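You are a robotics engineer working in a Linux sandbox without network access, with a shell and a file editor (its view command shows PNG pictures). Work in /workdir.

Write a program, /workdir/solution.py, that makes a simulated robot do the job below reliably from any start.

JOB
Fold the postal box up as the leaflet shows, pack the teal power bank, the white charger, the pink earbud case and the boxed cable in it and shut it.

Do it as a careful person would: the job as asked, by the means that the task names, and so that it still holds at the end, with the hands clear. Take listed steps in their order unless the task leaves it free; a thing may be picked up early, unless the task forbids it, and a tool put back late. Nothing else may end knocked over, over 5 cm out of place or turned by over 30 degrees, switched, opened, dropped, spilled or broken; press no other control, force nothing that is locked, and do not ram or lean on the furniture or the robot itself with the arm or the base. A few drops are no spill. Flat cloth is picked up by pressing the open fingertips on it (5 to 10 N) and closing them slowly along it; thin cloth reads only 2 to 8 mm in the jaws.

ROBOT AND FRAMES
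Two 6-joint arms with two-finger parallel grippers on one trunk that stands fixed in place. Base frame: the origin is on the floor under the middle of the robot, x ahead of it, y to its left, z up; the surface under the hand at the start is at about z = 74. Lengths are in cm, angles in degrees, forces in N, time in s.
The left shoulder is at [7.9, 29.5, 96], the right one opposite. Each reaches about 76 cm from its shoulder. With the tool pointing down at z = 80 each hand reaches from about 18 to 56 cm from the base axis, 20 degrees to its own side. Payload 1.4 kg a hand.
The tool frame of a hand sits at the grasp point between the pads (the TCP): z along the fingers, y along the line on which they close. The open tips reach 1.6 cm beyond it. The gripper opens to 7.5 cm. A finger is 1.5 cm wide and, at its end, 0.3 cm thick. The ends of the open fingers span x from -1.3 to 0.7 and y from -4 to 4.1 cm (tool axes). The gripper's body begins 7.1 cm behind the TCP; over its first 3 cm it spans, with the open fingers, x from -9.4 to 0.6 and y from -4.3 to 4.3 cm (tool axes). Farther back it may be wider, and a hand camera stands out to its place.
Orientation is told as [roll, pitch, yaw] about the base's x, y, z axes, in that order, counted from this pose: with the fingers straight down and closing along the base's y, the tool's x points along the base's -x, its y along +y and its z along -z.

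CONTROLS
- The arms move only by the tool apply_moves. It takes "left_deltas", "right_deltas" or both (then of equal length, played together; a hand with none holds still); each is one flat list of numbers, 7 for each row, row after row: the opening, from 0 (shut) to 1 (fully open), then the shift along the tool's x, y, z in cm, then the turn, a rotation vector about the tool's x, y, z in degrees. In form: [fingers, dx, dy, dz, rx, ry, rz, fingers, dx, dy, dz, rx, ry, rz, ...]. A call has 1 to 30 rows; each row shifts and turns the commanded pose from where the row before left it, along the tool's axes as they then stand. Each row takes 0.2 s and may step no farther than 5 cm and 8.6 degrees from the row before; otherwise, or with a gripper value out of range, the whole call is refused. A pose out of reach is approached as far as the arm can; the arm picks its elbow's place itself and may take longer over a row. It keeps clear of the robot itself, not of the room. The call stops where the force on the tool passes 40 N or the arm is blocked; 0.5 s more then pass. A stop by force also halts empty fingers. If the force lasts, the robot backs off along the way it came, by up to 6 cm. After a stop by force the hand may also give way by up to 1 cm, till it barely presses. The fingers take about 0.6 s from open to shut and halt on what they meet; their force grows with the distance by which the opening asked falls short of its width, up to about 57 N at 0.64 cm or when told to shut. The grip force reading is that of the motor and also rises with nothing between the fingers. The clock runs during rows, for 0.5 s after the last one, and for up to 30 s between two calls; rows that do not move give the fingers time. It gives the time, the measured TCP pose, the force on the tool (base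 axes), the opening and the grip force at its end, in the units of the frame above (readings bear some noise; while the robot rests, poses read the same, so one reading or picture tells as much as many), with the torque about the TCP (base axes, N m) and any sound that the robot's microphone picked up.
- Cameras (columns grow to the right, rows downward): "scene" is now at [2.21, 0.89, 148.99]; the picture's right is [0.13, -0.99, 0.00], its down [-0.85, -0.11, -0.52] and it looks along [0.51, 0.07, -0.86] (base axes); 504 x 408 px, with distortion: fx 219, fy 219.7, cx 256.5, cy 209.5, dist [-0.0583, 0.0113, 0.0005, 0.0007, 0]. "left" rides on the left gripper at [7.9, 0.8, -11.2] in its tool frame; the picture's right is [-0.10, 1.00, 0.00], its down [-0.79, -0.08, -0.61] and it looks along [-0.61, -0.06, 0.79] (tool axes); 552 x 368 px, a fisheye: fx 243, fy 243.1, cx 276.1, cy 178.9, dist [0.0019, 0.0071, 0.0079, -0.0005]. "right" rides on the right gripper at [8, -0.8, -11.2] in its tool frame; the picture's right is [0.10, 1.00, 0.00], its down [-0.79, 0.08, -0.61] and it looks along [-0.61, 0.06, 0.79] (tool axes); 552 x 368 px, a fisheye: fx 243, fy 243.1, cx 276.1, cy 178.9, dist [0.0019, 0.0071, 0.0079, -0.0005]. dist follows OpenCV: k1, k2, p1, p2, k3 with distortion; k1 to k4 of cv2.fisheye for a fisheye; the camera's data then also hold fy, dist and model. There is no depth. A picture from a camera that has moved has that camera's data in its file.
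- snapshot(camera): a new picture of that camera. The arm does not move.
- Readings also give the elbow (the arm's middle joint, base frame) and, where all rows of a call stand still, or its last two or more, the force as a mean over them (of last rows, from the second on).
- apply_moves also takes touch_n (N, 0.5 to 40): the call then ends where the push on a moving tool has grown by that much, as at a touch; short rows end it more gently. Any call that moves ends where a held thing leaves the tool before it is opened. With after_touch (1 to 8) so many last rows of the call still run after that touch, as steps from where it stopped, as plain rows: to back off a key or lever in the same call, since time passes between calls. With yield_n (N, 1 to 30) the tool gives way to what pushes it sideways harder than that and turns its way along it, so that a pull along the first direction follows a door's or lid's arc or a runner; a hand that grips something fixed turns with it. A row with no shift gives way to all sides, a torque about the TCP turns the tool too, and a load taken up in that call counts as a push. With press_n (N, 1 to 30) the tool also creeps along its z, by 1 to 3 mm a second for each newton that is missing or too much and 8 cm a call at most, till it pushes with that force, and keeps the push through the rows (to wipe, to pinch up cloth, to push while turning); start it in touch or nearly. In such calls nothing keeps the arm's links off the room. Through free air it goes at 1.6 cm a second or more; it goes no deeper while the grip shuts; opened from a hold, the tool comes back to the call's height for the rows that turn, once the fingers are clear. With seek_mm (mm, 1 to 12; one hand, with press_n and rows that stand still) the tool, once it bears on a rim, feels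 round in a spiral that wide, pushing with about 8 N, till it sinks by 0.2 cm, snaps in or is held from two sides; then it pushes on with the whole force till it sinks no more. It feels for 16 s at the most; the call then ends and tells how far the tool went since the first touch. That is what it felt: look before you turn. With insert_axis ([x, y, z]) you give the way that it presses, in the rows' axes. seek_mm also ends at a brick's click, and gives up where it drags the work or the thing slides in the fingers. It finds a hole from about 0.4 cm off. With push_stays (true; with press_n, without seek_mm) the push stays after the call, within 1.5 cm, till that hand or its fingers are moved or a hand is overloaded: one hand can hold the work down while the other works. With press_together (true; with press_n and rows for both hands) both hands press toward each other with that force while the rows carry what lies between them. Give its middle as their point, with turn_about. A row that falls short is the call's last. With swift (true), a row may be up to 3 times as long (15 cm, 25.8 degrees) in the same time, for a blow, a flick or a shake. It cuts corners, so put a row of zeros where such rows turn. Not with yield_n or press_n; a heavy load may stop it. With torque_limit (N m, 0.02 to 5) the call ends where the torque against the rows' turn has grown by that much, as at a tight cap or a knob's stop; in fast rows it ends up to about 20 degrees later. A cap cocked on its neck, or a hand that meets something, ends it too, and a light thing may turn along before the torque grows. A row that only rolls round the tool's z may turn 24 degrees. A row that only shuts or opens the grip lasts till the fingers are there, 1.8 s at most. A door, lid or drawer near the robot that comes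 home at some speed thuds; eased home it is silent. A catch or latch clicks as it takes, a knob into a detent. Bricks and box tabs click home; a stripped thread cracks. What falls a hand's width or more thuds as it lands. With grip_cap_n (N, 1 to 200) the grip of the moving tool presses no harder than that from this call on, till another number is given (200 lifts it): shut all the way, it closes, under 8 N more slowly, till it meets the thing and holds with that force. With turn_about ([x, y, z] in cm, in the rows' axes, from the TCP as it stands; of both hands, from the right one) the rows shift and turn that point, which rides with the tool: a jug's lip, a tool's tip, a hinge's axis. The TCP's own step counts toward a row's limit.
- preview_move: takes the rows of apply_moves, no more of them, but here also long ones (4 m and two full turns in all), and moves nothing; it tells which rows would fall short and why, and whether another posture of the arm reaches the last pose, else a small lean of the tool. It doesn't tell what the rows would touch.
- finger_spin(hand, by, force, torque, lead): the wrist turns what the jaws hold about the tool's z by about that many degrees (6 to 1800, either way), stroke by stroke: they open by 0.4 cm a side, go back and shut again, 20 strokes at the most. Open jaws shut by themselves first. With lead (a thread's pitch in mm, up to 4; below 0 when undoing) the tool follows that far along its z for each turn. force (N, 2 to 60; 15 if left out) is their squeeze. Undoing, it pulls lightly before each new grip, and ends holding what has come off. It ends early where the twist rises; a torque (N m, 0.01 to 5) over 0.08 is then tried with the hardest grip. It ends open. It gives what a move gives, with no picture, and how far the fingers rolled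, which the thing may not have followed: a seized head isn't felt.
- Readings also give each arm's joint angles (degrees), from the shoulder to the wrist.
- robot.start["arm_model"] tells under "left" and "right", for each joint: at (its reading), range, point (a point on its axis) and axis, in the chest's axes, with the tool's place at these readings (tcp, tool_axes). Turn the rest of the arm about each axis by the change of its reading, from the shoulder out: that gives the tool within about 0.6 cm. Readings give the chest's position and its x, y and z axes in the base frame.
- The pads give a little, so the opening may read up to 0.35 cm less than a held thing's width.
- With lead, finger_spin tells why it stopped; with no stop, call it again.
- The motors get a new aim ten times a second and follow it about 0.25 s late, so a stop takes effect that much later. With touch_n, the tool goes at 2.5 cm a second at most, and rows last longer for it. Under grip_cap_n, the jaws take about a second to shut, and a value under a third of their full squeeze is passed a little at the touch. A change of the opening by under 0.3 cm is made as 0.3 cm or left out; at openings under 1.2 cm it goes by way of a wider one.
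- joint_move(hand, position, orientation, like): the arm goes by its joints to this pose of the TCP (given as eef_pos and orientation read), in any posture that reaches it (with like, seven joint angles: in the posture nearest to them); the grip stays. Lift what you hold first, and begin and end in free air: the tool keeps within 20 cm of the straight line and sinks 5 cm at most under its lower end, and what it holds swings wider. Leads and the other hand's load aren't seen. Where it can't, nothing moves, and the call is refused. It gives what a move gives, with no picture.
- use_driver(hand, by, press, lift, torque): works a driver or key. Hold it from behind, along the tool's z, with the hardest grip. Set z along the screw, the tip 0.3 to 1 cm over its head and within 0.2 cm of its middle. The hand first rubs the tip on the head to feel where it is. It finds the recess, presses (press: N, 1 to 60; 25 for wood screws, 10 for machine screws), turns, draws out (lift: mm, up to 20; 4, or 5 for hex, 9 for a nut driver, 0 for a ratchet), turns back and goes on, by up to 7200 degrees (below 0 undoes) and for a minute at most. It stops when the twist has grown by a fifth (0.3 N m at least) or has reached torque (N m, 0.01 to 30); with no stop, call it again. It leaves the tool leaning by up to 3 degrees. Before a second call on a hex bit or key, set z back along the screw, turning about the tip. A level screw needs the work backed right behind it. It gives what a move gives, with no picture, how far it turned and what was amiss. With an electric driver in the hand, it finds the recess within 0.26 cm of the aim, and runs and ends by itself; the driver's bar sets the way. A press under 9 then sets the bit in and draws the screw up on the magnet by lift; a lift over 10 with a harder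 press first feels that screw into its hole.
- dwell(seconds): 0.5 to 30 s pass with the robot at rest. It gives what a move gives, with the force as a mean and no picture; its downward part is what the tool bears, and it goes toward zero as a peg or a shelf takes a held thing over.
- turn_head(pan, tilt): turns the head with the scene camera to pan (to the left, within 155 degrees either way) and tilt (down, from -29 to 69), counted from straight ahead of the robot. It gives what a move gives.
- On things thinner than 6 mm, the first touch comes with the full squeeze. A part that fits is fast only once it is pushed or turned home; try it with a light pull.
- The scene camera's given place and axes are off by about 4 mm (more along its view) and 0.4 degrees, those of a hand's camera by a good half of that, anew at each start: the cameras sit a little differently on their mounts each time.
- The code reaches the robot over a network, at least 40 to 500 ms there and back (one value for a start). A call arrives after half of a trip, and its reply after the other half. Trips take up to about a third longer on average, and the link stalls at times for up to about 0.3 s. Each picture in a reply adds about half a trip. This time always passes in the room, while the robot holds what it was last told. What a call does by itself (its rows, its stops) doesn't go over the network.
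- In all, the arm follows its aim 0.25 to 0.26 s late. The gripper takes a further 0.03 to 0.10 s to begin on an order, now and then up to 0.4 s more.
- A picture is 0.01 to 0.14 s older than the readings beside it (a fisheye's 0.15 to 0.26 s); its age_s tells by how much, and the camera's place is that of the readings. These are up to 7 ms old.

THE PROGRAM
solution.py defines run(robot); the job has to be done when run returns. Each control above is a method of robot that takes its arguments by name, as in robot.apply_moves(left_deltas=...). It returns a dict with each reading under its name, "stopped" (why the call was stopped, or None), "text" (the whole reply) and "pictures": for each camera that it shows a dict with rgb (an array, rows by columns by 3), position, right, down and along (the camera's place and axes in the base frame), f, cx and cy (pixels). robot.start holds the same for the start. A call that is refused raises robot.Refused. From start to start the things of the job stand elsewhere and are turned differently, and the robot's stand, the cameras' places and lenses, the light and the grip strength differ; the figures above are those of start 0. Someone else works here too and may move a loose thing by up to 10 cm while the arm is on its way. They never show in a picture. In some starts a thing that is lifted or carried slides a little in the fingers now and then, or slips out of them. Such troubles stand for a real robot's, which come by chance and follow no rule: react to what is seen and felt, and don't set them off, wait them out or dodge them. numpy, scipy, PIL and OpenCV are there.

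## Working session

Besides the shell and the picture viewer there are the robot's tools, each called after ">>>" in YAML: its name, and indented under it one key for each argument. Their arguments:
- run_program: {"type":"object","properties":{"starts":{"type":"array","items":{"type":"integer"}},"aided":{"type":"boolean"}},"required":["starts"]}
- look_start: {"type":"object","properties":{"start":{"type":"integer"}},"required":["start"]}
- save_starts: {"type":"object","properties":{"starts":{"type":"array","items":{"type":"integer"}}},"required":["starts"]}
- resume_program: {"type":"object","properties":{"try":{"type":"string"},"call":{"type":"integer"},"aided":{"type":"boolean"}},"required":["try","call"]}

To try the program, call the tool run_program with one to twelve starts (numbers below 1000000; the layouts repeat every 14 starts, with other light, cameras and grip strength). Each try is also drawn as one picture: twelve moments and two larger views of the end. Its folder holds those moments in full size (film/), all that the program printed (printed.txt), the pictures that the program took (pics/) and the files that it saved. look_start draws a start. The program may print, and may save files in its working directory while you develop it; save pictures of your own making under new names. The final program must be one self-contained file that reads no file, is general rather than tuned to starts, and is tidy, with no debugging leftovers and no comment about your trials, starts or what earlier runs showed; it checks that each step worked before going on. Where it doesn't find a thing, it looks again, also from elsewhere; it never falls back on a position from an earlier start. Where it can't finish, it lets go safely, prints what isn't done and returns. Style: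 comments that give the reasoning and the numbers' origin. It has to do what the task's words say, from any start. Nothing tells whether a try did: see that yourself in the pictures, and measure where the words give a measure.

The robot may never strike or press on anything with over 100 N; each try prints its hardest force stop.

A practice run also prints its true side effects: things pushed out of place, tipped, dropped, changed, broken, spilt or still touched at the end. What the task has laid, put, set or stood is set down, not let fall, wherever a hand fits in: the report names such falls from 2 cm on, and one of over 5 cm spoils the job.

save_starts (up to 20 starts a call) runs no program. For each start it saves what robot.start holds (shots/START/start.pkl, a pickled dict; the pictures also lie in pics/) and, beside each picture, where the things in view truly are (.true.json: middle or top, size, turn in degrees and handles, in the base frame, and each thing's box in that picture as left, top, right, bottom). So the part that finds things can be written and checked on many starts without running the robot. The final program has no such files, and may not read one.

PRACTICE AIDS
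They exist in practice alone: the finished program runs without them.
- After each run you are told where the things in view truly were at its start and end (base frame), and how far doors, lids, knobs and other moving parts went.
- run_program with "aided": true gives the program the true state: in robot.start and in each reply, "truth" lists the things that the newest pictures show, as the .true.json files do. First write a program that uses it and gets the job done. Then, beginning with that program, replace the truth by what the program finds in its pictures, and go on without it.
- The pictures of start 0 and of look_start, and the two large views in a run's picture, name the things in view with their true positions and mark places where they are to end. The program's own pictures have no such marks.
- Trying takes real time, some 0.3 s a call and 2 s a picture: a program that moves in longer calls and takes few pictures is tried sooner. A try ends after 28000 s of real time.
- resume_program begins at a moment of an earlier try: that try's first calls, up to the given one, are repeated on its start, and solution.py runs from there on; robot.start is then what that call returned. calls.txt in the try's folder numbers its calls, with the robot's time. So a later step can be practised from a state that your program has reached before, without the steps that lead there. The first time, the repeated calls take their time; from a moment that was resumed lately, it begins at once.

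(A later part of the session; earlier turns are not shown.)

```bash
cd /workdir && cat src/b_see.py src/c_move.py
```

```text
# ---------------------------------------------------------------- the blank
# Its own frame: origin on the table under the middle of the floor panel, u across (away
# from the robot), v along it toward the front wall, z up. Sizes in cm, read off rectified
# pictures of the flat blank. A panel: parent, a point of its crease, outward way, outline.

CARD = 0.27
FRONT, BACK, HIGH = 8.64, -8.68, 4.95       # the floor's creases; the height of the lid's


def mirrored(half):
    return half + [(-u, v) for u, v in reversed(half)]


PANELS = {
    'floor': (None, (0, 0), (0, 1), mirrored([(9.15, -8.68), (9.15, 8.64)])),
    'front wall': ('floor', (0, 8.64), (0, 1), mirrored([(9.3, 8.64), (9.3, 13.44)])),
    'wall top': ('front wall', (0, 13.44), (0, 1), mirrored([(9.0, 13.44), (9.0, 14.12)])),
    'inner wall': ('wall top', (0, 14.12), (0, 1), mirrored(
        [(9.0, 14.12), (8.67, 18.62), (6.8, 18.62), (6.6, 18.95), (3.6, 18.95), (3.4, 18.62)])),
    'back wall': ('floor', (0, -8.68), (0, -1), mirrored([(9.3, -8.68), (9.3, -13.49)])),
    'lid': ('back wall', (0, -13.49), (0, -1), mirrored([(8.85, -13.49), (8.85, -29.8)])),
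    'tuck': ('lid', (0, -29.8), (0, -1), mirrored([(8.35, -29.8), (7.1, -33.9)])),
}
for _end, _s in (('near', -1), ('far', 1)):
    for _name, _parent, _crease, _out, _outline in (
            ('side', 'floor', (9.15, 0), (_s, 0), [(9.15, -8.4), (14.0, -8.4), (14.0, 8.3), (9.15, 8.3)]),
            ('front ear', _end + ' side', (11.6, 8.31), (0, 1),
             [(9.6, 8.3), (13.85, 8.3), (13.85, 12.1), (12.8, 14.2), (9.6, 14.2)]),
            ('back ear', _end + ' side', (11.6, -8.31), (0, -1),
             [(9.6, -8.4), (13.85, -8.4), (13.85, -12.0), (12.8, -14.0), (9.6, -14.0)]),
            ('wing', 'lid', (8.74, -22.5), (_s, 0),
             [(8.74, -14.15), (10.25, -14.9), (11.25, -16.0), (12.7, -18.6), (12.7, -27.67), (8.74, -29.1)])):
        PANELS[f'{_end} {_name}'] = (_parent, (_s * _crease[0], _crease[1]), _out,
                                     [(_s * u, v) for u, v in _outline])


def rim(outline, step=0.7):
    """Points round a flat outline, at half the card's thickness, and their tangents."""
    corners = np.array([(u, v, CARD / 2) for u, v in outline])
    points, tangents = [], []
    for a, b in zip(corners, np.roll(corners, -1, axis=0)):
        n = max(1, round(np.linalg.norm(b - a) / step))
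        points += [a + (b - a) * (i + 0.5) / n for i in range(n)]
        tangents += [unit(b - a)] * n
    return np.array(points), np.array(tangents)


RIMS = {name: rim(panel[3]) for name, panel in PANELS.items()}
OWNER = np.concatenate([[k] * len(RIMS[name][0]) for k, name in enumerate(PANELS)])
# creases show as darker lines; the wall top's two lie too close together to tell apart
LINED = np.concatenate([(abs((RIMS[name][0][:, :2] - crease) @ out) < 0.12) & (name not in ('floor', 'wall top', 'inner wall'))
                        for name, (_, crease, out, _) in PANELS.items()])


# Length, width and height of the things to pack, and their places on the box's floor: u, v and
# the heading of the long side. These keep clear of the wings and the tuck flap, which come
# down inside the walls, and leave gaps for the fingers.
ITEMS = {'teal power bank': ((9.2, 5.6, 2.0), (2.7, -3.7, 180)), 'white charger': ((7.4, 3.6, 2.0), (-4.9, -3.7, 90)),
         'pink earbud case': ((5.6, 4.4, 2.1), (-4, 3.2, 180)), 'boxed cable': ((7.0, 4.8, 1.8), (3.5, 2.9, 180))}


class Blank:
    """Where the blank is believed to lie, and how far each crease is bent."""

    def __init__(self, x, y, yaw, bent=None):
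        self.x, self.y, self.yaw = x, y, yaw
        self.bent = dict(bent or dict.fromkeys(PANELS, 0.))

    def axes(self):
        return turn(Z * self.yaw)

    def world(self, point):
        return np.asarray(point, float) @ self.axes().T + [self.x, self.y, TABLE]

    def local(self, point):
        return (point - np.array([self.x, self.y, TABLE])) @ self.axes()

    def frames(self):
        """For each panel, the turn and shift that take flat coordinates to the base frame."""
        frames = {None: (self.axes(), self.world([0, 0, 0]))}
        for name, (parent, crease, out, _) in PANELS.items():
            R, t = frames[parent]
            pivot, bend = np.array([*crease, CARD / 2]), turn(np.cross([*out, 0], Z) * self.bent[name])
            frames[name] = (R @ bend, t + R @ (pivot - bend @ pivot))
        return frames

    def rims(self):
        """For each panel: its rim's points, their tangents and its normal, in the base frame."""
        frames = self.frames()
        return [(points @ frames[name][0].T + frames[name][1], tangents @ frames[name][0].T,
                 np.tile(frames[name][0][:, 2], (len(points), 1))) for name, (points, tangents) in RIMS.items()]


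# ---------------------------------------------------------------- pictures

APEX = (0.46, 0.19)      # where a fingertip's point shows: tool x, and y beyond the pad


def sample(image, uv, order=1):
    return ndimage.map_coordinates(image, [uv[..., 1], uv[..., 0]], order=order)


class View:
    """One picture. A hand's camera rides on the tool, whose true pose differs from the one
    read by a turn `skew` (degrees) about the TCP and a shift `slip` (cm); the camera sits
    `mount` (cm, tool axes) off its given place."""

    def __init__(self, picture, tool=None, opening=SPAN, skew=(0, 0, 0), slip=(0, 0, 0), mount=(0, 0, 0)):
        self.picture, self.tool, self.opening = picture, tool, opening
        self.skew, self.slip, self.mount = (np.array(v, float) for v in (skew, slip, mount))
        self.rgb = np.asarray(picture['rgb'], np.float32)
        log = np.log(cv2.GaussianBlur(self.rgb, (0, 0), 0.8) + 2)
        # log(red / blue) ignores shadows; it is about 0.28 higher on card than on the table
        self.brown = log[..., 0] - log[..., 2]
        self.light = log.mean(axis=2)

    def camera(self):
        axes = np.array([self.picture[k] for k in ('right', 'down', 'along')], float).T
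        place = np.array(self.picture['position'], float)
        if self.tool is None:
            return place, axes
        E = turn(self.skew)
        return self.tool[0] + self.slip + E @ (place - self.tool[0] + self.tool[1] @ self.mount), E @ axes

    def project(self, points):
        place, axes = self.camera()
        c, k = self.picture, self.picture['dist']
        x, y, z = np.moveaxis((points - place) @ axes, -1, 0)
        if c['model'] == 'fisheye':
            r = np.maximum(np.hypot(x, y), 1e-9)
            angle = np.arctan2(r, z)
            a2 = np.minimum(angle**2, 2.)
            gain = angle / r * (1 + a2 * (k[0] + a2 * (k[1] + a2 * (k[2] + a2 * k[3]))))
            x, y = x * gain, y * gain
        else:
            x, y = x / np.maximum(z, 1.), y / np.maximum(z, 1.)
            r2 = np.minimum(x * x + y * y, 4.)
            gain = 1 + r2 * (k[0] + r2 * (k[1] + r2 * k[4]))
            x, y = (x * gain + 2 * k[2] * x * y + k[3] * (r2 + 2 * x * x),
                    y * gain + k[2] * (r2 + 2 * y * y) + 2 * k[3] * x * y)
        return np.stack([c['f'] * x + c['cx'], c['fy'] * y + c['cy']], axis=-1)

    def shows(self, points):
        """Whether points lie in the picture and are not behind the camera's own gripper."""
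        uv = self.project(points)
        h, w = self.light.shape
        seen = (uv.min(axis=-1) > 3) & (uv[..., 0] < w - 4) & (uv[..., 1] < h - 4)
        if self.tool is None:
            return seen
        seen &= np.hypot(uv[..., 0] - self.picture['cx'], uv[..., 1] - self.picture['cy']) < 262
        R, p = turn(self.skew) @ self.tool[1], self.tool[0] + self.slip
        eye, ray = (self.camera()[0] - p) @ R, (points - self.camera()[0]) @ R
        # a finger is a wedge that grows from its tip to 10 cm by 2 cm at its root
        for depth in np.arange(0, 9, 0.5):
            t = (TIP - depth - eye[2]) / np.maximum(ray[..., 2], 1e-9)
            x, y = eye[0] + t * ray[..., 0], abs(eye[1] + t * ray[..., 1]) - self.opening / 2
            seen &= ~((t < 1) & (x < 1.2) & (x > -1.2 - depth) & (y > -0.25) & (y < 0.6 + 0.22 * depth))
        return seen & ((uv[..., 1] < 244) | (abs(uv[..., 0] - self.picture['cx']) > 165))    # the gripper's body

    def find_mount(self):
        """The camera's offset on the open gripper, from where the fingertips show; or None."""
        p, R = self.tool
        tips = p + self.slip + np.array([[APEX[0], s * (self.opening / 2 + APEX[1]), TIP] for s in (-1, 1)]) @ (turn(self.skew) @ R).T
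        found = []
        for u, v in self.project(tips):
            patch = cv2.resize(cv2.getRectSubPix(self.rgb.mean(axis=2), (40, 40), (u, v + 6)), (160, 160))
            dark, bright = np.percentile(patch[110:], 15), np.median(patch[:20])
            labels, _ = ndimage.label(patch < (dark + bright) / 2)
            rows, columns = np.nonzero(labels == np.argmax(np.bincount(labels[140:].ravel())[1:]) + 1) if labels[140:].any() else ((), ())
            if bright < dark + 25 or len(rows) == 0 or rows.min() < 8:
                return None
            top = rows < rows.min() + 10
            found.append([u + (columns[top].mean() - 79.5) / 4, v + 6 + (rows[top].mean() - 79.5) / 4])
        self.found = np.array(found)  #D
        axes = turn(self.skew) @ R
        J = np.stack([(self.project(tips - 0.1 * a) - self.project(tips)).ravel() / 0.1 for a in axes.T], axis=1)
        miss = (found - self.project(tips)).ravel()
        offset = np.linalg.solve(J.T @ J + 2 * np.eye(3), J.T @ miss)
        return self.mount + offset if np.abs(miss - J @ offset).max() < 1.2 else None

    def flat(self, blank, us, vs):
        """Colour and visibility on a grid of the table, laid out along the blank's axes."""
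        grid = blank.world(np.stack([*np.meshgrid(us, vs, indexing='ij'), np.full((len(us), len(vs)), CARD)], -1))
        uv = self.project(grid)
        return sample(self.brown, uv), self.shows(grid) & (sample(self.light, uv) > np.log(35))


def card_level(brown):
    """The value of `brown` that parts card from table: midway between the two heaps."""
    counts = ndimage.gaussian_filter1d(np.histogram(brown, bins=80, range=(0, 0.8))[0].astype(float), 3)
    pairs = np.sqrt(counts[:-28] * counts[28:])
    peaks = np.flatnonzero((pairs == ndimage.maximum_filter1d(pairs, 9)) & (pairs >= 0.4 * pairs.max()))
    return 0.145 + 0.01 * peaks[-1]     # the floor and the table make a greyer pair


def search(view, blank, reach, turns):
    """Slide and turn the blank's silhouette over the table to where it covers most card."""
    cell = 0.4
    us, vs = np.arange(-20 - reach, 20 + reach, cell), np.arange(-40 - reach, 26 + reach, cell)
    pad, eye, best = round(reach / cell), blank.local(view.camera()[0]), None
    shape = np.zeros((len(us) - 2 * pad, len(vs) - 2 * pad), np.uint8)
    for points, _, _ in blank.rims():
        p = blank.local(points)
        p = eye + (p - eye) * ((CARD - eye[2]) / np.minimum(p[:, 2:] - eye[2], -1.))
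        cv2.fillPoly(shape, [np.round((p[:, 1::-1] - [vs[pad], us[pad]]) / cell).astype(np.int32)], 1)
    level = None
    for extra in sorted(turns, key=abs):
        trial = Blank(blank.x, blank.y, blank.yaw + extra, blank.bent)
        brown, seen = view.flat(trial, us, vs)
        level = level or card_level(brown[seen])
        card = (brown > level) & (brown < level + 0.4)
        votes = np.where(seen, np.where(card, 1., np.where(abs(brown - level + 0.1) < 0.12, -1., -0.2)), 0.)
        score = cv2.matchTemplate(votes.astype(np.float32), shape.astype(np.float32), cv2.TM_CCORR)
        i, j = np.unravel_index(np.argmax(score), score.shape)
        if best is None or score[i, j] > best[0]:
            best = score[i, j], trial.world([(i - pad) * cell, (j - pad) * cell, 0]), trial.yaw
    return Blank(*best[1][:2], best[2], blank.bent), best[0] * cell**2


def marks(view, blank):
    """The rim points that this picture should show: on the outline against the table, or on
    a crease line. Gives their numbers, the face (+1 or -1) on which they show, their pixels,
    their normals there and, for a line, half its width in pixels."""
    rims, eye = blank.rims(), view.camera()[0]
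    shown = np.zeros(view.light.shape, np.uint8)
    raised = [np.ptp(points[:, 2]) > 0.8 or points[0, 2] > TABLE + 1 for points, _, _ in rims]
    for k in sorted(range(len(rims)), key=lambda k: (raised[k], -np.linalg.norm(rims[k][0].mean(axis=0) - eye))):
        cv2.fillPoly(shown, [np.round(view.project(rims[k][0])).astype(np.int32)], 1 + int(raised[k]))
    points, tangents, normals = (np.concatenate(part) for part in zip(*rims))
    uv = view.project(points)
    across = unit(view.project(points + 0.1 * tangents) - uv)[:, ::-1] * [1, -1]
    ahead, behind = (np.array([sample(shown, uv + k * s * across, 0) for k in (3, 5, 7)]) for s in (1, -1))
    outline = ~ahead.any(axis=0) & (behind[0] > 0) | ~behind.any(axis=0) & (ahead[0] > 0)
    across = across * np.where(ahead.any(axis=0), -1, 1)[:, None]
    width = abs(np.sum((view.project(points + 0.45 * np.cross(normals, tangents)) - uv) * across, axis=1))
    line = LINED & (ahead[1] == 1) & (behind[1] == 1) & (width > 2.2)
    face = np.where(line, 1, np.sign(np.sum((view.project(points + normals * CARD / 2) - uv) * across, axis=1)))
    keep = np.flatnonzero((outline | line) & view.shows(points))
    uv = view.project(points + normals * face[:, None] * CARD / 2)
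    return keep, face[keep], uv[keep], across[keep], (width * line)[keep]


def match(view, uv, across, width, reach):
    """How far along its normal each mark finds its edge or line, and whether it does."""
    offsets = np.arange(-reach, reach + 1.)
    path, normal = uv[:, None] + offsets[:, None] * across[:, None], across[:, None]
    step = np.mean([sample(view.brown, path - k * normal) - sample(view.brown, path + k * normal) for k in (1, 2, 3)], axis=0)
    step *= np.minimum(sample(view.light, path - 3 * normal), sample(view.light, path + 3 * normal)) > np.log(35)
    wide = normal * width[:, None, None]
    left, middle, right = (np.mean([sample(view.light, path + s * wide + t * wide[..., ::-1] * [1, -1])
                                    for t in (-1, -0.5, 0, 0.5, 1)], axis=0) for s in (-1, 0, 1))
    # a crease is some 6 % darker than the card on both sides; scaled to count like an edge
    groove = 4.5 * ((left + right) / 2 - middle - 0.3 * abs(left - right))
    step = np.where(width[:, None] > 0, groove * (groove < 0.8), step)
    at = np.argmax(np.minimum(step, 0.35) * (1 - 0.4 * (offsets / reach)**2), axis=1)
    near = np.clip(at[:, None] + np.arange(-2, 3), 0, 2 * reach)
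    top = np.take_along_axis(step, near, axis=1)
    weight = np.maximum(top - 0.6 * top.max(axis=1, keepdims=True), 1e-6)
    return np.sum(weight * near, axis=1) / weight.sum(axis=1) - reach, top.max(axis=1) > 0.11


def fit(view, blank, loose=None, shift=2., twist=4., skew=1.5, reaches=(14, 9, 5, 3, 3), slip=(0.3, 0.3, 0.4)):
    """Pull the blank's outline onto the picture's edges. This moves the blank, bends the
    creases named in `loose` and, for a hand's camera, corrects the view's skew and slip; the
    other arguments say how far off each may be. Gives the blank and the share that matched."""
    loose = loose or {}
    start = np.array([blank.x, blank.y, blank.yaw, *view.skew, *view.slip, *(blank.bent[n] for n in loose)])
    spread = np.array([shift, shift, twist, skew, skew, skew, *slip, *loose.values()])

    def apply(x):
        view.skew, view.slip = x[3:6], x[6:9]
        return Blank(*x[:3], {**blank.bent, **dict(zip(loose, x[9:]))})

    def pixels(x):
        points, _, normals = (np.concatenate(part)[keep] for part in zip(*apply(x).rims()))
        return np.sum(view.project(points + normals * face[:, None] * CARD / 2) * across, axis=1)

    x, share = start.copy(), 0.
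    for reach in reaches:
        keep, face, uv, across, width = marks(view, apply(x))
        miss, found = match(view, uv, across, width, reach)
        if found.sum() < 15:
            return apply(start), 0.
        here = pixels(x)
        J = np.stack([(pixels(x + 0.02 * d) - here) / 0.02 for d in np.diag(spread)], axis=1)
        move = np.zeros(len(x))
        for scale in np.array([0.6, 0.4, 0.25, 0.2, 0.2]) * reach:
            # neighbours err alike, so a point counts as if it were good to 1.5 pixels only
            weight = found / (1 + ((miss - J @ move) / scale)**2)**2 / 1.5**2
            move = np.linalg.solve(J.T @ (J * weight[:, None]) + np.eye(len(x)),
                                   J.T @ (weight * miss) + (start - x) / spread)
        x = x + move * spread
        share = np.mean(found & (abs(miss - J @ move) < 1.5))
    return apply(x), share



def table_edge(view, blank):
    """The x of the table's near edge: the last strong brightening on the way to the blank."""
    xs = np.arange(12, blank.x - 10, 0.25)
    light = sample(view.light, view.project(np.stack([*np.meshgrid(xs, np.arange(-30., 12), [TABLE], indexing='ij')], -1)[:, :, 0]))
    rise = np.median(light[6:] - light[:-6], axis=1)
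    steps = np.flatnonzero((rise == ndimage.maximum_filter1d(rise, 15)) & (rise > 0.35))
    return xs[3 + steps[-1]] if len(steps) else blank.x - 14


def tray_outline(view):
    """Points round the blue tray."""
    grid = np.stack([*np.meshgrid(np.arange(20, 90, 0.5), np.arange(-10, 55, 0.5), [TABLE + 0.6], indexing='ij')], -1)[:, :, 0]
    red, green, blue = (sample(view.rgb[..., k], view.project(grid)) for k in range(3))
    labels, count = ndimage.label(ndimage.binary_opening((blue > 1.6 * red) & (blue > 1.2 * green) & (green > 1.25 * red), iterations=1))
    if count == 0:
        raise Trouble('the tray is not to be seen')
    corners = cv2.boxPoints(cv2.minAreaRect(grid[labels == 1 + np.argmax(np.bincount(labels.ravel())[1:])][:, :2].astype(np.float32)))
    return np.linspace(corners, np.roll(corners, 1, axis=0), 30).reshape(-1, 2)

# ---------------------------------------------------------------- the arms

class Trouble(Exception):
    """A step that could not be done."""


class Arms:
    """Moves the hands to true poses. The readings come from the motors and are some degrees
    off, so each hand carries a correction that its camera keeps up to date."""

    def __init__(self, robot):
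        self.robot, self.reply = robot, dict(robot.start)
        self.aimed = {hand: self.read(hand) for hand in SHOULDER}
        self.opening = {hand: min(self.get(hand, 'gripper_width'), SPAN) for hand in SHOULDER}
        self.skew = {hand: np.zeros(3) for hand in SHOULDER}     # in the arm's upright plane
        self.slip = {hand: np.zeros(3) for hand in SHOULDER}
        self.mounts = {hand: [] for hand in SHOULDER}
        self.clicks, self.adrift = 0, set()

    def get(self, hand, reading):
        return np.array(self.reply[f'{hand}_{reading}'], float)

    def read(self, hand):
        angles = self.get(hand, 'orientation')
        return self.get(hand, 'eef_pos'), Rotation.from_euler('xyz', angles, degrees=True).as_matrix() @ DOWN

    @staticmethod
    def plane(hand, p, R):
        w = wrist(hand, p, R)
        return turn(Z * np.degrees(np.arctan2(w[1], w[0])))

    def true(self, hand, pose=None):
        p, R = pose or self.read(hand)
        return p + self.slip[hand], turn(self.plane(hand, p, R) @ self.skew[hand]) @ R

    def goal(self, hand):
        """The true pose that the hand was last sent to."""
        return self.true(hand, self.aimed[hand])

    def asked(self, hand, p, R):
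        """What the motors must read for the hand to be truly at a pose."""
        return p - self.slip[hand], turn(-self.plane(hand, p, R) @ self.skew[hand]) @ R

    def ease(self, hand, p, R, *_):
        return ease(hand, *self.asked(hand, p, R))

    def tip(self, hand):
        p, R = self.true(hand)
        return p + TIP * R[:, 2]

    def view(self, hand):
        self.reply.update(self.robot.dwell(seconds=0.5))    # the picture is older than its pose
        picture = self.robot.snapshot(camera=hand)['pictures'][hand]
        tool = self.read(hand)
        view = View(picture, tool, self.get(hand, 'gripper_width'),
                    self.plane(hand, *tool) @ self.skew[hand], self.slip[hand])
        mount = view.find_mount() if view.opening > SPAN - 0.2 else None
        if mount is not None:
            self.mounts[hand].append(mount)
        if self.mounts[hand]:
            view.mount = np.median(self.mounts[hand], axis=0)
        return view

    def learn(self, hand, view):
        self.skew[hand], self.slip[hand] = self.plane(hand, *view.tool).T @ view.skew, view.slip.copy()

    def move(self, paths, step=4.5, angle=8.3, still=0, holding=False, **options):
        """Play lists of (position, axes, opening) waypoints, one list a hand. Gives None,
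        or why the move ended early. Unless the hand is `holding` something, the robot's
        notice that a thing has left the jaws is no reason to end: flaps do that."""
        rows, legs_of_rows = {hand: [] for hand in paths}, []
        for k in range(max(map(len, paths.values()))):
            legs, count = {}, 1
            for hand, path in paths.items():
                p, R, opening = path[min(k, len(path) - 1)]
                # the gripper ignores or rounds up changes under 0.3 cm
                if opening is not None and (abs(opening - self.opening[hand]) > 0.305 or opening == 0):
                    self.opening[hand] = float(np.clip(opening, 0, SPAN))
                p, R = self.asked(hand, p, R)
                legs[hand] = p - self.aimed[hand][0], turn_of(self.aimed[hand][1].T @ R)
                count = max(count, int(np.ceil(np.linalg.norm(legs[hand][0]) / step - 1e-6)),
                            int(np.ceil(np.linalg.norm(legs[hand][1]) / angle - 1e-6)))
            legs_of_rows += [k] * count
            for hand, (shift, spin) in legs.items():
                for _ in range(count):
                    p, R = self.aimed[hand]
                    rows[hand].append([self.opening[hand] / SPAN, *(R.T @ shift / count), *(spin / count)])
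                    self.aimed[hand] = p + shift / count, R @ turn(spin / count)
        for hand in paths:
            rows[hand] += [[self.opening[hand] / SPAN, 0, 0, 0, 0, 0, 0]] * still
        for first in range(0, len(rows[hand]), 30):
            deltas = {hand + '_deltas': [float(x) for row in rows[hand][first:first + 30] for x in row] for hand in rows}
            self.reply.update(self.robot.apply_moves(**deltas, **options))
            self.clicks += sum(line.count('click') for line in self.reply['text'].split('\n') if 'heard' in line)
            short = [line for line in self.reply['text'].split('\n') if 'out of reach' in line]
            why = self.reply['stopped'] or (short[0] if short else None)
            if why:
                # the robot now counts its rows from where the hands have got to
                for hand in paths:
                    self.aimed[hand] = self.read(hand)
                self.adrift.update(paths)
                if 'left the tool' in why and not holding:
                    row = re.search(r'row (\d+)', why)
                    k = legs_of_rows[min(first + int(row[1]) - 1, len(legs_of_rows) - 1) if row else -1]
                    return self.move({hand: path[min(k, len(path) - 1):] for hand, path in paths.items()},
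                                     step, angle, still, True, **options)
                stopnote(why)  #D
                return why
        return None

    def settle(self, hand, p, R, opening, lag=0., **options):
        """Go to a pose in free air, asking for as much more as the soft joints fall short by.
        Gives that extra, which also suits poses near by."""
        for _ in range(3):
            stopped = self.move({hand: [(p + lag, R, opening)]}, step=1.5, **options)
            miss = p - self.true(hand)[0]
            if stopped or np.linalg.norm(miss) < 0.2:
                break
            lag = lag + 0.8 * np.clip(miss, -1, 1)
        return lag

    def shift(self, hand, by, opening=None, **options):
        p, R = self.goal(hand)
        return self.move({hand: [(p + by, R, opening)]}, **options)

    def raised(self, hand, p, R, clear):
        """The pose lifted till both fingertips are `clear` cm over the table; where the arm
        can't do that, the hand tilts its wrist toward the shoulder."""
        tip = p + TIP * R[:, 2]
        for tilt in range(0, 61, 4):
            S = turn(-tilt * self.plane(hand, p, R)[:, 1]) @ R
            q = tip - TIP * S[:, 2] + max(0., TABLE + clear + SPAN / 2 * abs(S[2, 1]) - tip[2]) * Z
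            if self.ease(hand, q, S) > 4:
                return q, S
        return q + TIP * (S[:, 2] - R[:, 2]), R

    def route(self, hand, p, R, opening, clear):
        """Waypoints to a pose that keep the fingertips `clear` cm over the table on the way."""
        ends = [self.raised(hand, *pose, clear) for pose in (self.goal(hand), (p, R))]
        path = [(*ends[0], None)]
        rolls = [joints(hand, *pose)[0][5] for pose in ends]
        if abs(rolls[0] - rolls[1]) > 100:
            # the shortest turn might run into the last joint's stop
            middle = (ends[0][0] + ends[1][0]) / 2
            spin = np.mean(rolls) * (-1 if hand == 'right' else 1)
            path.append((*self.raised(hand, middle, self.plane(hand, middle, DOWN) @ turn(Z * spin) @ DOWN, clear), opening))
        return path + [(*ends[1], opening), (p, R, opening)]

    def travel(self, hand, p, R, opening, clear=9.):
        if hand in self.adrift:
            # After a stop under load the robot's aim differs from the reading by up to 1 cm.
            # A joint move, in free air, names the aim outright.
            self.move({hand: [(*self.raised(hand, *self.goal(hand), clear), None)]})
            self.adrift.discard(hand)
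            position, axes = self.aimed[hand] = self.read(hand)
            try:
                self.reply.update(self.robot.joint_move(
                    hand=hand, position=position.tolist(),
                    orientation=Rotation.from_matrix(axes @ DOWN).as_euler('xyz', degrees=True).tolist()))
            except self.robot.Refused:
                pass
        return self.move({hand: self.route(hand, p, R, opening, clear)})
```

```bash
cd /workdir && cat src/d_crease.py src/k_job.py
```

```text
# ---------------------------------------------------------------- creasing
# Card springs back by about half, so a flap that has to stand upright is first folded nearly
# flat. One hand does that: its inner finger holds the card down behind the crease, its outer
# finger takes the flap's edge, and the hand rolls inward while the jaws close.

NOTCH = 0.31            # the smallest change of the opening that the gripper makes


def springs_back_to(peak):
    """Where a crease comes to rest after a bend to `peak` degrees (measured on this card)."""
    return max(0., 0.64 * (peak - 17))


def straddle(out, side, roll, lean=0.):
    """Tool axes with the jaws across a crease whose flap points along `out`: rolled inward
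    about the crease by `roll`, leaning along it by `lean`; `side` picks the outer finger."""
    y = side * out
    return turn(np.cross(out, Z) * roll) @ turn(out * lean) @ np.c_[np.cross(Z, y), y, -Z]


def corner(radius, angle, inset, roll):
    """A point of the flap's outer face from the inner fingertip: along the jaws, and up the fingers."""
    x = radius * cos(angle) + CARD / 2 * sin(angle) + inset
    z = radius * sin(angle) - CARD / 2 * (1 + cos(angle))
    return x * cos(roll) + z * sin(roll), z * cos(roll) - x * sin(roll)


class Foothold:
    """A hand whose inner fingertip is pressed on one spot of the card and stays there, while
    the hand rolls, spins and closes about it."""

    def __init__(self, arms, hand, blank, spot, out, side, opening, roll=0., lean=0.):
        self.arms, self.hand, self.blank, self.side = arms, hand, blank, side
        self.spot, self.out, self.opening, self.roll, self.lean = np.array([*spot[:2], CARD]), out, opening, roll, lean
        self.depth, self.push, self.borne = 0., 0., 1.      # borne: the inner finger's share of the push

    def pose(self, lift=0., push=0.):
        R = self.blank.axes() @ straddle(self.out, self.side, self.roll, self.lean)
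        # a rolled finger stands on its back edge, 0.3 cm behind the pad
        heel = self.blank.world(self.spot - 0.28 * self.out + lift * Z)
        p = heel - R @ [0, -self.side * (self.opening / 2 + 0.28), TIP] + 0.75 * abs(sin(self.lean)) * Z
        load = heel + R[:, 1] * self.side * self.opening * (1 - self.borne)
        return (*pushing(self.hand, p, R, load, -Z * push), self.opening)

    def felt(self):
        return self.arms.get(self.hand, 'ft_force')[2]

    def bear(self, push):
        """Go to the present pose, pushing down with `push`. Gives the squeeze."""
        # the arm yields upward by 1 cm for about 45 N
        self.depth += np.clip((self.push - self.felt()) / 45, -0.3, 0.3) if self.push else 0.
        self.push = push
        stopped = self.arms.move({self.hand: [self.pose(-self.depth, push)]})
        note(self)  #D
        if stopped:
            raise Trouble('the hand was stopped')
        return self.squeeze()

    def squeeze(self):
        """The outer pad's force. The jaws give 1 cm for 62 N, and on a rolled hand half of
        what the inner finger bears along them helps to close them."""
        give = self.arms.get(self.hand, 'gripper_width') - self.arms.opening[self.hand]
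        grip = self.arms.get(self.hand, 'grip_force')
        return (grip if grip > 1 else min(62 * give, 0.)) + self.felt() * sin(max(self.roll, 0)) / 2

    def land(self, push, over):
        self.arms.travel(self.hand, *self.arms.raised(self.hand, *self.pose()[:2], over), self.opening, over)
        self.arms.move({self.hand: [self.pose(1.)]}, step=1.5)
        self.arms.move({self.hand: [self.pose(), self.pose(0, 0.7 * push)]}, step=0.3)
        self.push = push
        for _ in range(7):
            if abs(self.felt() - push) < 3:
                break
            self.bear(push)
        NOTE[1:] = [f'z{self.depth:.1f}']  #D

    def level(self):
        """Roll till both fingertips bear, as the torque about the TCP tells."""
        stride, last = 1.2, 0
        for _ in range(7):
            push, twist = (self.blank.axes().T @ self.arms.get(self.hand, k) for k in ('ft_force', 'ft_torque'))
            share = 0.5 - (100 * twist @ np.cross(self.out, Z) - TIP * push @ self.out) / (max(push[2], 5) * self.opening)
            if 0.25 < share < 0.8:
                break
            way = 1 if share < 0.5 else -1
            stride /= 2 if way == -last or 0.1 < share < 0.9 else 1
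            self.roll, last = self.roll + way * stride, way
            self.depth += np.radians(way * stride) * self.opening / 2
            self.bear(self.push)
            NOTE[-1] = f'({self.roll:.1f})'  #D

    def most_roll(self):
        """How far the wrist can roll here, with some degrees to spare."""
        now, best = self.roll, 20
        for self.roll in range(22, 58, 2):
            if min(self.arms.ease(self.hand, *self.pose(0.3, push)) for push in (0, 24)) < 3:
                break
            best = self.roll
        self.roll = now
        return best

    def rise(self, over):
        self.arms.move({self.hand: [self.pose(0.3), (*self.arms.raised(self.hand, *self.pose()[:2], over), None)]}, step=2.5)

    def leave(self, path, over):
        """Let go by way of `path`, open the jaws, and roll back while rising."""
        self.roll = min(self.roll, self.most_roll() - 6)
        # the jaws answer sooner than the arm: opened under load they would dig into the table
        path = path + [self.pose(0.2 - self.depth)]
        self.opening = SPAN
        path += [self.pose(0.3 + sin(max(self.roll, 0)) / 2)]
        self.roll = min(self.roll, 5.)
        self.arms.move({self.hand: path + [(*self.arms.raised(self.hand, *self.pose()[:2], over), SPAN)]}, step=2.5)


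def lift_flap(foot, length, angle, inset):
    """Raise a flap by its edge, to about upright at best. Gives its angle and the inset.

    Up to about 40 degrees from the pad the edge sticks to it, so it is carried by rolling;
    beyond that it slides up the pad as the jaws close, with next to no grip force."""
    most, reach = foot.most_roll(), corner(length, angle, 0, 0)[0]
    # A closing step that makes the inner finger skid shakes the edge down a little. While the
    # edge is at the very tip, the stroke must get by on one hard squeeze.
    low = length * sin(angle) < 0.7
    foot.bear(7)
    foot.opening = min(foot.opening - NOTCH, reach + inset - 0.05)
    foot.bear(7)
    squeeze = foot.bear(17 if low else 24)
    for _ in range(4 if angle < 36 else 0):
        if squeeze > (9 if low else 3.5):
            break
        foot.opening -= NOTCH
        squeeze = foot.bear(foot.push)
    if angle < 36:
        inset = foot.arms.get(foot.hand, 'gripper_width') - reach
    on_pad, foot.borne, angles = corner(length, angle, inset, foot.roll)[1], 1., np.arange(0., 100.)
    slack = 0.
    while angle < (84 if foot.roll < 20 else 78) and foot.opening > 3:
        # far rolled, friction in the jaws hides the squeeze: go by how the span has shrunk
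        closing = squeeze < (7 if low else 4.5) if foot.roll < 20 or low else slack > 0.12
        if closing and low or foot.roll >= most:
            break
        if closing:
            foot.opening -= NOTCH
            foot.roll = min(most, foot.roll + (2.5 if angle - foot.roll < 45 and foot.roll > 1 else 0))
        else:
            foot.roll = min(most, foot.roll + (6 if squeeze > 10 else 3.5))
        squeeze, width = foot.bear(24), foot.arms.get(foot.hand, 'gripper_width')
        if closing and squeeze < 4.5 and angle - foot.roll > 33:
            angle = max(angle, angles[corner(length, angles, inset, foot.roll)[0] > width].max(initial=0))
            on_pad = corner(length, angle, inset, foot.roll)[1]
        else:
            height = on_pad * cos(foot.roll) + width * sin(foot.roll) + 0.2
            angle = max(angle, np.degrees(np.arcsin(min(height / length, 0.997))))
            if closing or foot.roll < 20:
                inset = min(inset, (width - corner(length, angle, 0, foot.roll)[0]) / cos(foot.roll))
        slack = width - corner(length, angle, inset, foot.roll)[0]
        NOTE[-1] += f'~{angle:.0f};'  #D
    return angle, inset


def fold_over(foot, length, angle, inset, peak):
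    """Push a raised flap over: first the outer pad bears on its edge, then the fingertip on its
    face, at about 0.6 of its length. Gives the angle reached and the way back."""
    most, back = min(foot.most_roll(), 42), []
    for aim in np.arange(angle + 1, peak + 1):
        x, z = corner(0.62 * length, max(aim, 115), inset, 0)
        roll = min(most, np.degrees(np.arctan2(z, x)), max(foot.roll, aim - 68), foot.roll + 8)
        if aim - roll < 90:
            width = corner(length, aim, inset, roll)[0]
        elif aim > 160:
            width = np.hypot(x, z)
        else:
            width = (inset * sin(aim) + CARD / 2 * (1 + cos(aim))) / sin(aim - roll)
        if aim - roll > 90 and corner(length, aim, inset, roll)[0] < 0.6:
            break       # the edge would meet the inner finger
        if width < foot.opening - NOTCH or abs(roll - foot.roll) > 6 and aim > 120 or aim + 1 > peak:
            foot.roll, foot.opening = roll, width if width < foot.opening - NOTCH else foot.opening
            foot.borne = np.interp(aim, [110, 175], [1, 0.5])
            if foot.bear(22) > 22:
                break
            angle = aim
            back.insert(0, (aim, foot.pose(-foot.depth, 10), foot.roll))
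            NOTE[-1] += f'~{angle:.0f};'  #D
    back = [step for step in back if step[0] > 110][1::2]
    if back:
        foot.roll, foot.opening = back[-1][2], back[-1][1][2]
    return angle, [step[1] for step in back]


# The side walls: the point of the crease where the hand works, and which finger is the outer
# one. Their creases go no further than about 138 degrees.
SIDES = {'near side': ((-9.15, -4), 1), 'far side': ((9.15, -4), -1)}
WALL, SIDE_PEAK = 4.85, 142

# Flaps that are pinched by their faces: where the fingertips go, the way the fingers point at
# no lean, and the flap's length. Then the grips to choose from: whether the fingers' widening
# side faces away from the crease (1) or toward it (-1), and their lean toward the crease.
PINCHES = {'tuck': ((0, -31.7), (1, 0), 4.1, [(wide, lean) for wide in (1, -1) for lean in range(50, 131, 20)])}
for _end, _s in (('near', -1), ('far', 1)):
    for _which, _v in (('front', 1), ('back', -1)):
        PINCHES[f'{_end} {_which} ear'] = ((_s * 12.05, _v * 12.6), (-_s, 0), 5.9,
                                           [(1, -20), (1, -10), (1, 0), (1, 10), (-1, 0), (-1, 10), (-1, 20)])
    PINCHES[_end + ' wing'] = ((_s * 11.5, -26.2), (0, 1), 3.96, [(1, 0), (1, 10), (1, 20), (1, 30), (1, 40), (-1, 30), (-1, 40)])

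# ---------------------------------------------------------------- the job

class Job:
    def __init__(self, robot):
        self.robot, self.arms, self.blank = robot, Arms(robot), None
        self.edge, self.tray = None, None

    def survey(self):
        """With the hands out of the way, find the blank, the table's edge and the tray."""
        self.park('left', 'right')
        view = View(self.robot.snapshot(camera='scene')['pictures']['scene'])
        blank, _ = search(view, Blank(43, -13, 0), 16, range(-30, 31, 3))
        self.blank, share = fit(view, blank, reaches=(5, 3, 3))
        seen('scene', view, self.blank, share)  #D
        self.edge, self.tray = table_edge(view, self.blank), tray_outline(view)
        self.hover('far side', inward=8)
        self.look('right', first=True)

    def spot(self, x, y, yaw):
        """The place nearest to a wanted one where the box's floor is on the table and the
        card keeps 3 cm from the tray."""
        blank = Blank(max(x, self.edge + 7), y, yaw, self.blank.bent)
        while distance.cdist(np.vstack([rim[0] for rim in blank.rims()])[:, :2], self.tray).min() < 3:
            blank.y -= 0.5
        return blank.x, blank.y

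    def look(self, hand, loose=None, first=False):
        """Place the blank afresh, as the hand's own camera sees it."""
        view = self.arms.view(hand)
        if first:
            blank, share = fit(view, self.blank, loose, 0.6, 0.5, 4., (28, 20, 14, 9, 5, 3, 3))
        else:
            near, _ = search(view, self.blank, 4, (-4, 0, 4))
            if 'postal box' in TRUTH: near = Blank(*TRUTH['postal box']['centre'][:2], TRUTH['postal box']['yaw'] % 360 - 180, self.blank.bent)  #D
            blank, share = fit(view, near, loose, reaches=(20, 14, 9, 5, 3, 3))
        seen(hand, view, blank, share, loose)  #D
        self.blank = blank
        self.arms.learn(hand, view)
        return share

    def align(self, hand):
        """Correct a hand's pose by the blank as the other hand has placed it."""
        view = self.arms.view(hand)
        blank, share = fit(view, self.blank, None, 0.01, 0.01, 4., (28, 20, 14, 9, 5, 3, 3), (1., 1., 0.5))
        seen(hand, view, blank, share)  #D
        self.arms.learn(hand, view)

    def stroke(self, name, hand='right'):
        """Bend one flap further, with one hand."""
        out, (crease, side), length, peak = np.array([*PANELS[name][2], 0.]), SIDES[name], WALL, SIDE_PEAK
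        angle = start = max(self.blank.bent[name], 0.)
        height, reach = length * sin(start), corner(length, start, 0, 0)[0]
        # close to the crease the span from the inner finger to the edge hardly changes
        inset = 1.0 if height < 0.7 else min(7.0 - reach, length + 0.9)
        opening = min(SPAN, inset + reach + 0.6 + start / 60)
        roll = -np.degrees(CARD / opening) if start < 50 else 2.
        foot = Foothold(self.arms, hand, self.blank, [*crease, 0] - out * inset, out, side, opening, roll)
        foot.borne, back = 0.5 if start < 50 else 1., []
        NOTE[:] = [f'{name} from {start:.1f} d{inset:.1f}']; DEV['flap'] = name  #D
        try:
            foot.land(17, height + 1.5)
            if start < 25:
                foot.level()
            if start < 50:
                angle, inset = lift_flap(foot, length, start, inset)
            if angle - foot.roll > 44 and foot.roll < 20:
                angle, back = fold_over(foot, length, angle, inset, peak)
        except Trouble:
            pass        # the next look tells what came of it
        foot.leave(back, length + 1)
        self.blank.bent[name] = max(start, springs_back_to(angle))
        log(*NOTE, f'peak {angle:.0f}')  #D

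    def hover(self, name, inward=6.):
        """Bring the right hand over the card inside of a flap, from where the flap's edge
        stands out against the table."""
        out, (crease, side) = np.array([*PANELS[name][2], 0.]), SIDES[name]
        R = self.blank.axes() @ straddle(out, side, 0)
        spot = self.blank.world(np.array([*crease, 2]) - out * inward)
        self.arms.travel('right', *self.arms.raised('right', spot, R, 7), SPAN, clear=7)

    def inspect(self, name, spread=8., inward=6.):
        self.hover(name, inward)
        cheat(self)  #D
        return self.look('right', {name: spread})

    def drag(self, x, y, hand='right'):
        """Slide the blank: the fingertips hold on card better than card does on the table."""
        by = np.array([x - self.blank.x, y - self.blank.y, 0])
        foot = Foothold(self.arms, hand, self.blank, (-2, -4), X, -1, 3.)
        foot.borne = 0.5
        NOTE[:] = ['drag']; DEV['flap'] = 'floor'  #D
        foot.land(10, 7)
        foot.blank = self.blank = Blank(x, y, self.blank.yaw, self.blank.bent)
        p, R, opening = foot.pose(-foot.depth, 10)
        self.arms.move({hand: [(p + unit(by), R, opening)]}, step=1.5)
        # the soft arm trails by some 2 cm
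        self.arms.shift(hand, 1.3 * (foot.pose()[0] - self.arms.true(hand)[0]) * [1, 1, 0], step=1.)
        self.arms.move({hand: [(p, R, opening)]})
        foot.rise(7)
        log(*NOTE, by.round(1))  #D

    def take_side(self, wall='near side', lean=0., v=-2.):
        """Pinch a raised side wall with the right hand, which leans toward the lid by `lean`.
        Gives the hand's pose as a function of the blank's place and the wall's angle."""
        rest, (crease, side), out = self.blank.bent[wall], SIDES[wall], np.array([*PANELS[wall][2], 0.])

        def grip(blank, rise=0., opening=0., angle=rest):
            # where the hand can't lean as far as the wall, the jaws bend it upright
            R = blank.axes() @ straddle(out, side, max(angle - 90, -8 if wall == 'far side' else -20), lean * out[0])
            return blank.world([crease[0], v, rise] + 3.6 * (out * cos(angle) + Z * sin(angle))), R, opening

        self.arms.travel('right', *grip(self.blank, 3.5, 3.5), clear=6.5)
        self.arms.move({'right': [grip(self.blank, 0, 3.5)]}, step=1.5)
        self.arms.move({'right': [grip(self.blank)]}, still=3)
        return grip

    def release_side(self, grip):
        self.arms.move({'right': [grip(self.blank, 0, 3.5)]}, still=2)
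        self.arms.move({'right': [grip(self.blank, 4.5, 3.5)]}, step=2.5)

    def place(self, x, y, yaw):
        """Move and turn the blank by its near side wall."""
        grip, start = self.take_side(), self.blank
        self.blank = Blank(x, y, yaw, start.bent)
        self.arms.move({'right': [grip(start, 0.3), grip(self.blank, 0.3), grip(self.blank)]}, step=1.5, angle=3)
        self.release_side(grip)

    def hold(self, hand, spot, roll, push=20):
        """Press the card on the table with shut fingers that lean toward the lid by `roll`."""
        NOTE[:] = ['hold']; DEV['flap'] = 'floor'  #D
        foot = Foothold(self.arms, hand, self.blank, spot, Y, 1, 0., roll)
        foot.land(push, 7)
        return foot

    def crease(self, name, enough):
        """Bend a side wall stroke by stroke till it stays at `enough` degrees."""
        self.inspect(name, spread=0.1)
        stage(self, name)  #D
        for n in range(12):
            if self.blank.bent[name] >= enough:
                return
            x, y = self.spot(39, -15, self.blank.yaw)
            if np.hypot(x - self.blank.x, y - self.blank.y) > (2.5 if self.blank.bent[name] < 35 else 5):
                self.drag(x, y)
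                self.inspect(name, spread=0.1)
            before = self.blank.bent[name]  #D
            self.stroke(name)
            self.inspect(name, spread=0.1)
            log(f'      -> {self.blank.bent[name]:.0f}'); brief(f'{self.blank.bent[name]:.0f}')  #D
            if n > 7 or before > 70 and self.blank.bent[name] > 70: break  #D
        if self.blank.bent[name] < 70:
            raise Trouble(f'the {name} does not stay bent')

    def park(self, *hands):
        for hand in hands:
            self.arms.travel(hand, np.array([30., 1.1 * SHOULDER[hand][1], 93.]), DOWN, SPAN)

    def on_flap(self, name, angle, wide, lean, opening=0., back=0., across=0., above=0., others=None):
        """The right hand with its jaws on the faces of a flap that is bent by `angle`. It may be
        drawn `back`, moved `across` toward the crease, or held `above` the flap's inner face."""
        point, along = (np.array([*part, 0.]) for part in PINCHES[name][:2])
        out, blank = np.array([*PANELS[name][2], 0.]), self.blank
        F, t = Blank(blank.x, blank.y, blank.yaw, {**blank.bent, **(others or {}), name: angle}).frames()[name]
        z, x = cos(lean) * along - sin(lean) * out, -wide * (cos(lean) * out + sin(lean) * along)
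        return F @ (point + (CARD / 2 + above) * Z - across * out - (TIP + back) * z) + t, F @ np.c_[x, np.cross(z, x), z], opening

    def twist(self, name, most, steady=None, hold=None, clear=7.):
        """Pinch a flap and turn it about its crease by `most` degrees, or as far as the wrist goes.
        `steady` names other creases' angles to keep meanwhile; `hold` steadies the blank."""
        start = self.blank.bent[name]

        def range_of(way):
            angles = np.linspace(start, most, 14)
            room = np.minimum.accumulate([self.arms.ease('right', *self.on_flap(name, start, *way, back=4))]
                                         + [self.arms.ease('right', *self.on_flap(name, a, *way, others=steady)) for a in angles])[1:]
            return max(zip(angles + np.minimum(room, 15) / 3 - 1000 * (room < 5), angles)) + (way,)

        score, peak, way = max(map(range_of, PINCHES[name][3]))
        log(name, f'{start:.0f} to {peak:.0f}', way, round(score - peak))  #D
        if DEV.get('dry'): return round(peak), way, round(score - peak)  #D
        if score < start + 20:
            raise Trouble(f'the {name} is out of reach')
        wide = 3.5 if 'ear' in name else 5.5
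        self.arms.travel('right', *self.on_flap(name, start, *way, wide, 4), clear=clear)
        foot = hold and hold()
        lag = self.arms.settle('right', *self.on_flap(name, start, *way, wide, 3))
        p, R, _ = self.on_flap(name, start, *way)
        self.arms.move({'right': [(p + lag, R, wide)]}, step=1.5)
        self.arms.move({'right': [(p + lag, R, 0)]}, still=3)
        self.arms.move({'right': [self.on_flap(name, a, *way, others=steady) for a in np.arange(peak, start, -8)[::-1]]}, still=3)
        if DEV.get('peaks'): cheat(self); log('  peak', tell(name, PANELS[name][0]), self.arms.get('right', 'ft_force').round())  #D
        rest = self.blank.bent[name] = max(start, springs_back_to(peak))
        self.arms.move({'right': [self.on_flap(name, a, *way, others=steady) for a in np.arange(rest, peak, 8)[::-1]]})
        self.arms.move({'right': [self.on_flap(name, rest, *way, 3.5)]}, still=2)
        self.arms.move({'right': [self.on_flap(name, rest, *way, 3.5, 5)]}, step=2.5)
        if foot:
            foot.rise(7)

    def hem(self, name, gap, clear=7.):
        """Fold a standing flap back on its neighbour. One finger slides along behind that panel
        while the other pushes the flap over; then the jaws close on both, down to `gap`."""
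        point, _, length, grips = PINCHES[name]
        radius = (np.array(point) - PANELS[name][1]) @ PANELS[name][2]

        def at(way, beyond, opening, back=0.):
            return self.on_flap(name, 0, *way, opening, back, radius - beyond, opening / 2 - 0.7 * min(1, opening / 2))

        wide = 0.55 * length + 0.7
        steps = [(0.6 * length + 1, wide, 3.5), (0.6 * length + 1, wide), (-0.3 * length, wide), (-0.6 * length, 0.75 * wide),
                 (-0.6 * length, gap), (-0.6 * length, SPAN), (-0.6 * length, SPAN, 5)]
        room, way = max((min(15, *(self.arms.ease('right', *at(way, *step)) for step in steps)) + 10 * way[0] - abs(way[1]) / 10, way) for way in grips)
        log('hem', name, way, round(room))  #D
        if DEV.get('dry'): return way, round(min(self.arms.ease('right', *at(way, *step)) for step in steps))  #D
        self.arms.travel('right', *at(way, *steps[0]), clear=clear)
        lag = self.arms.settle('right', *at(way, *steps[0]))
        for step in steps[1:]:
            p, R, opening = at(way, *step)
            self.arms.move({'right': [(p + lag, R, opening)]}, step=1.2, still=2 * (step[1] in (gap, SPAN)))
            if DEV.get('peaks'): cheat(self); log('  ', np.round(step, 1), tell(name, PANELS[name][0], 'back wall'), self.arms.get('right', 'ft_force').round(), self.arms.get('right', 'gripper_width'))  #D
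        self.blank.bent[name] = 95.
```

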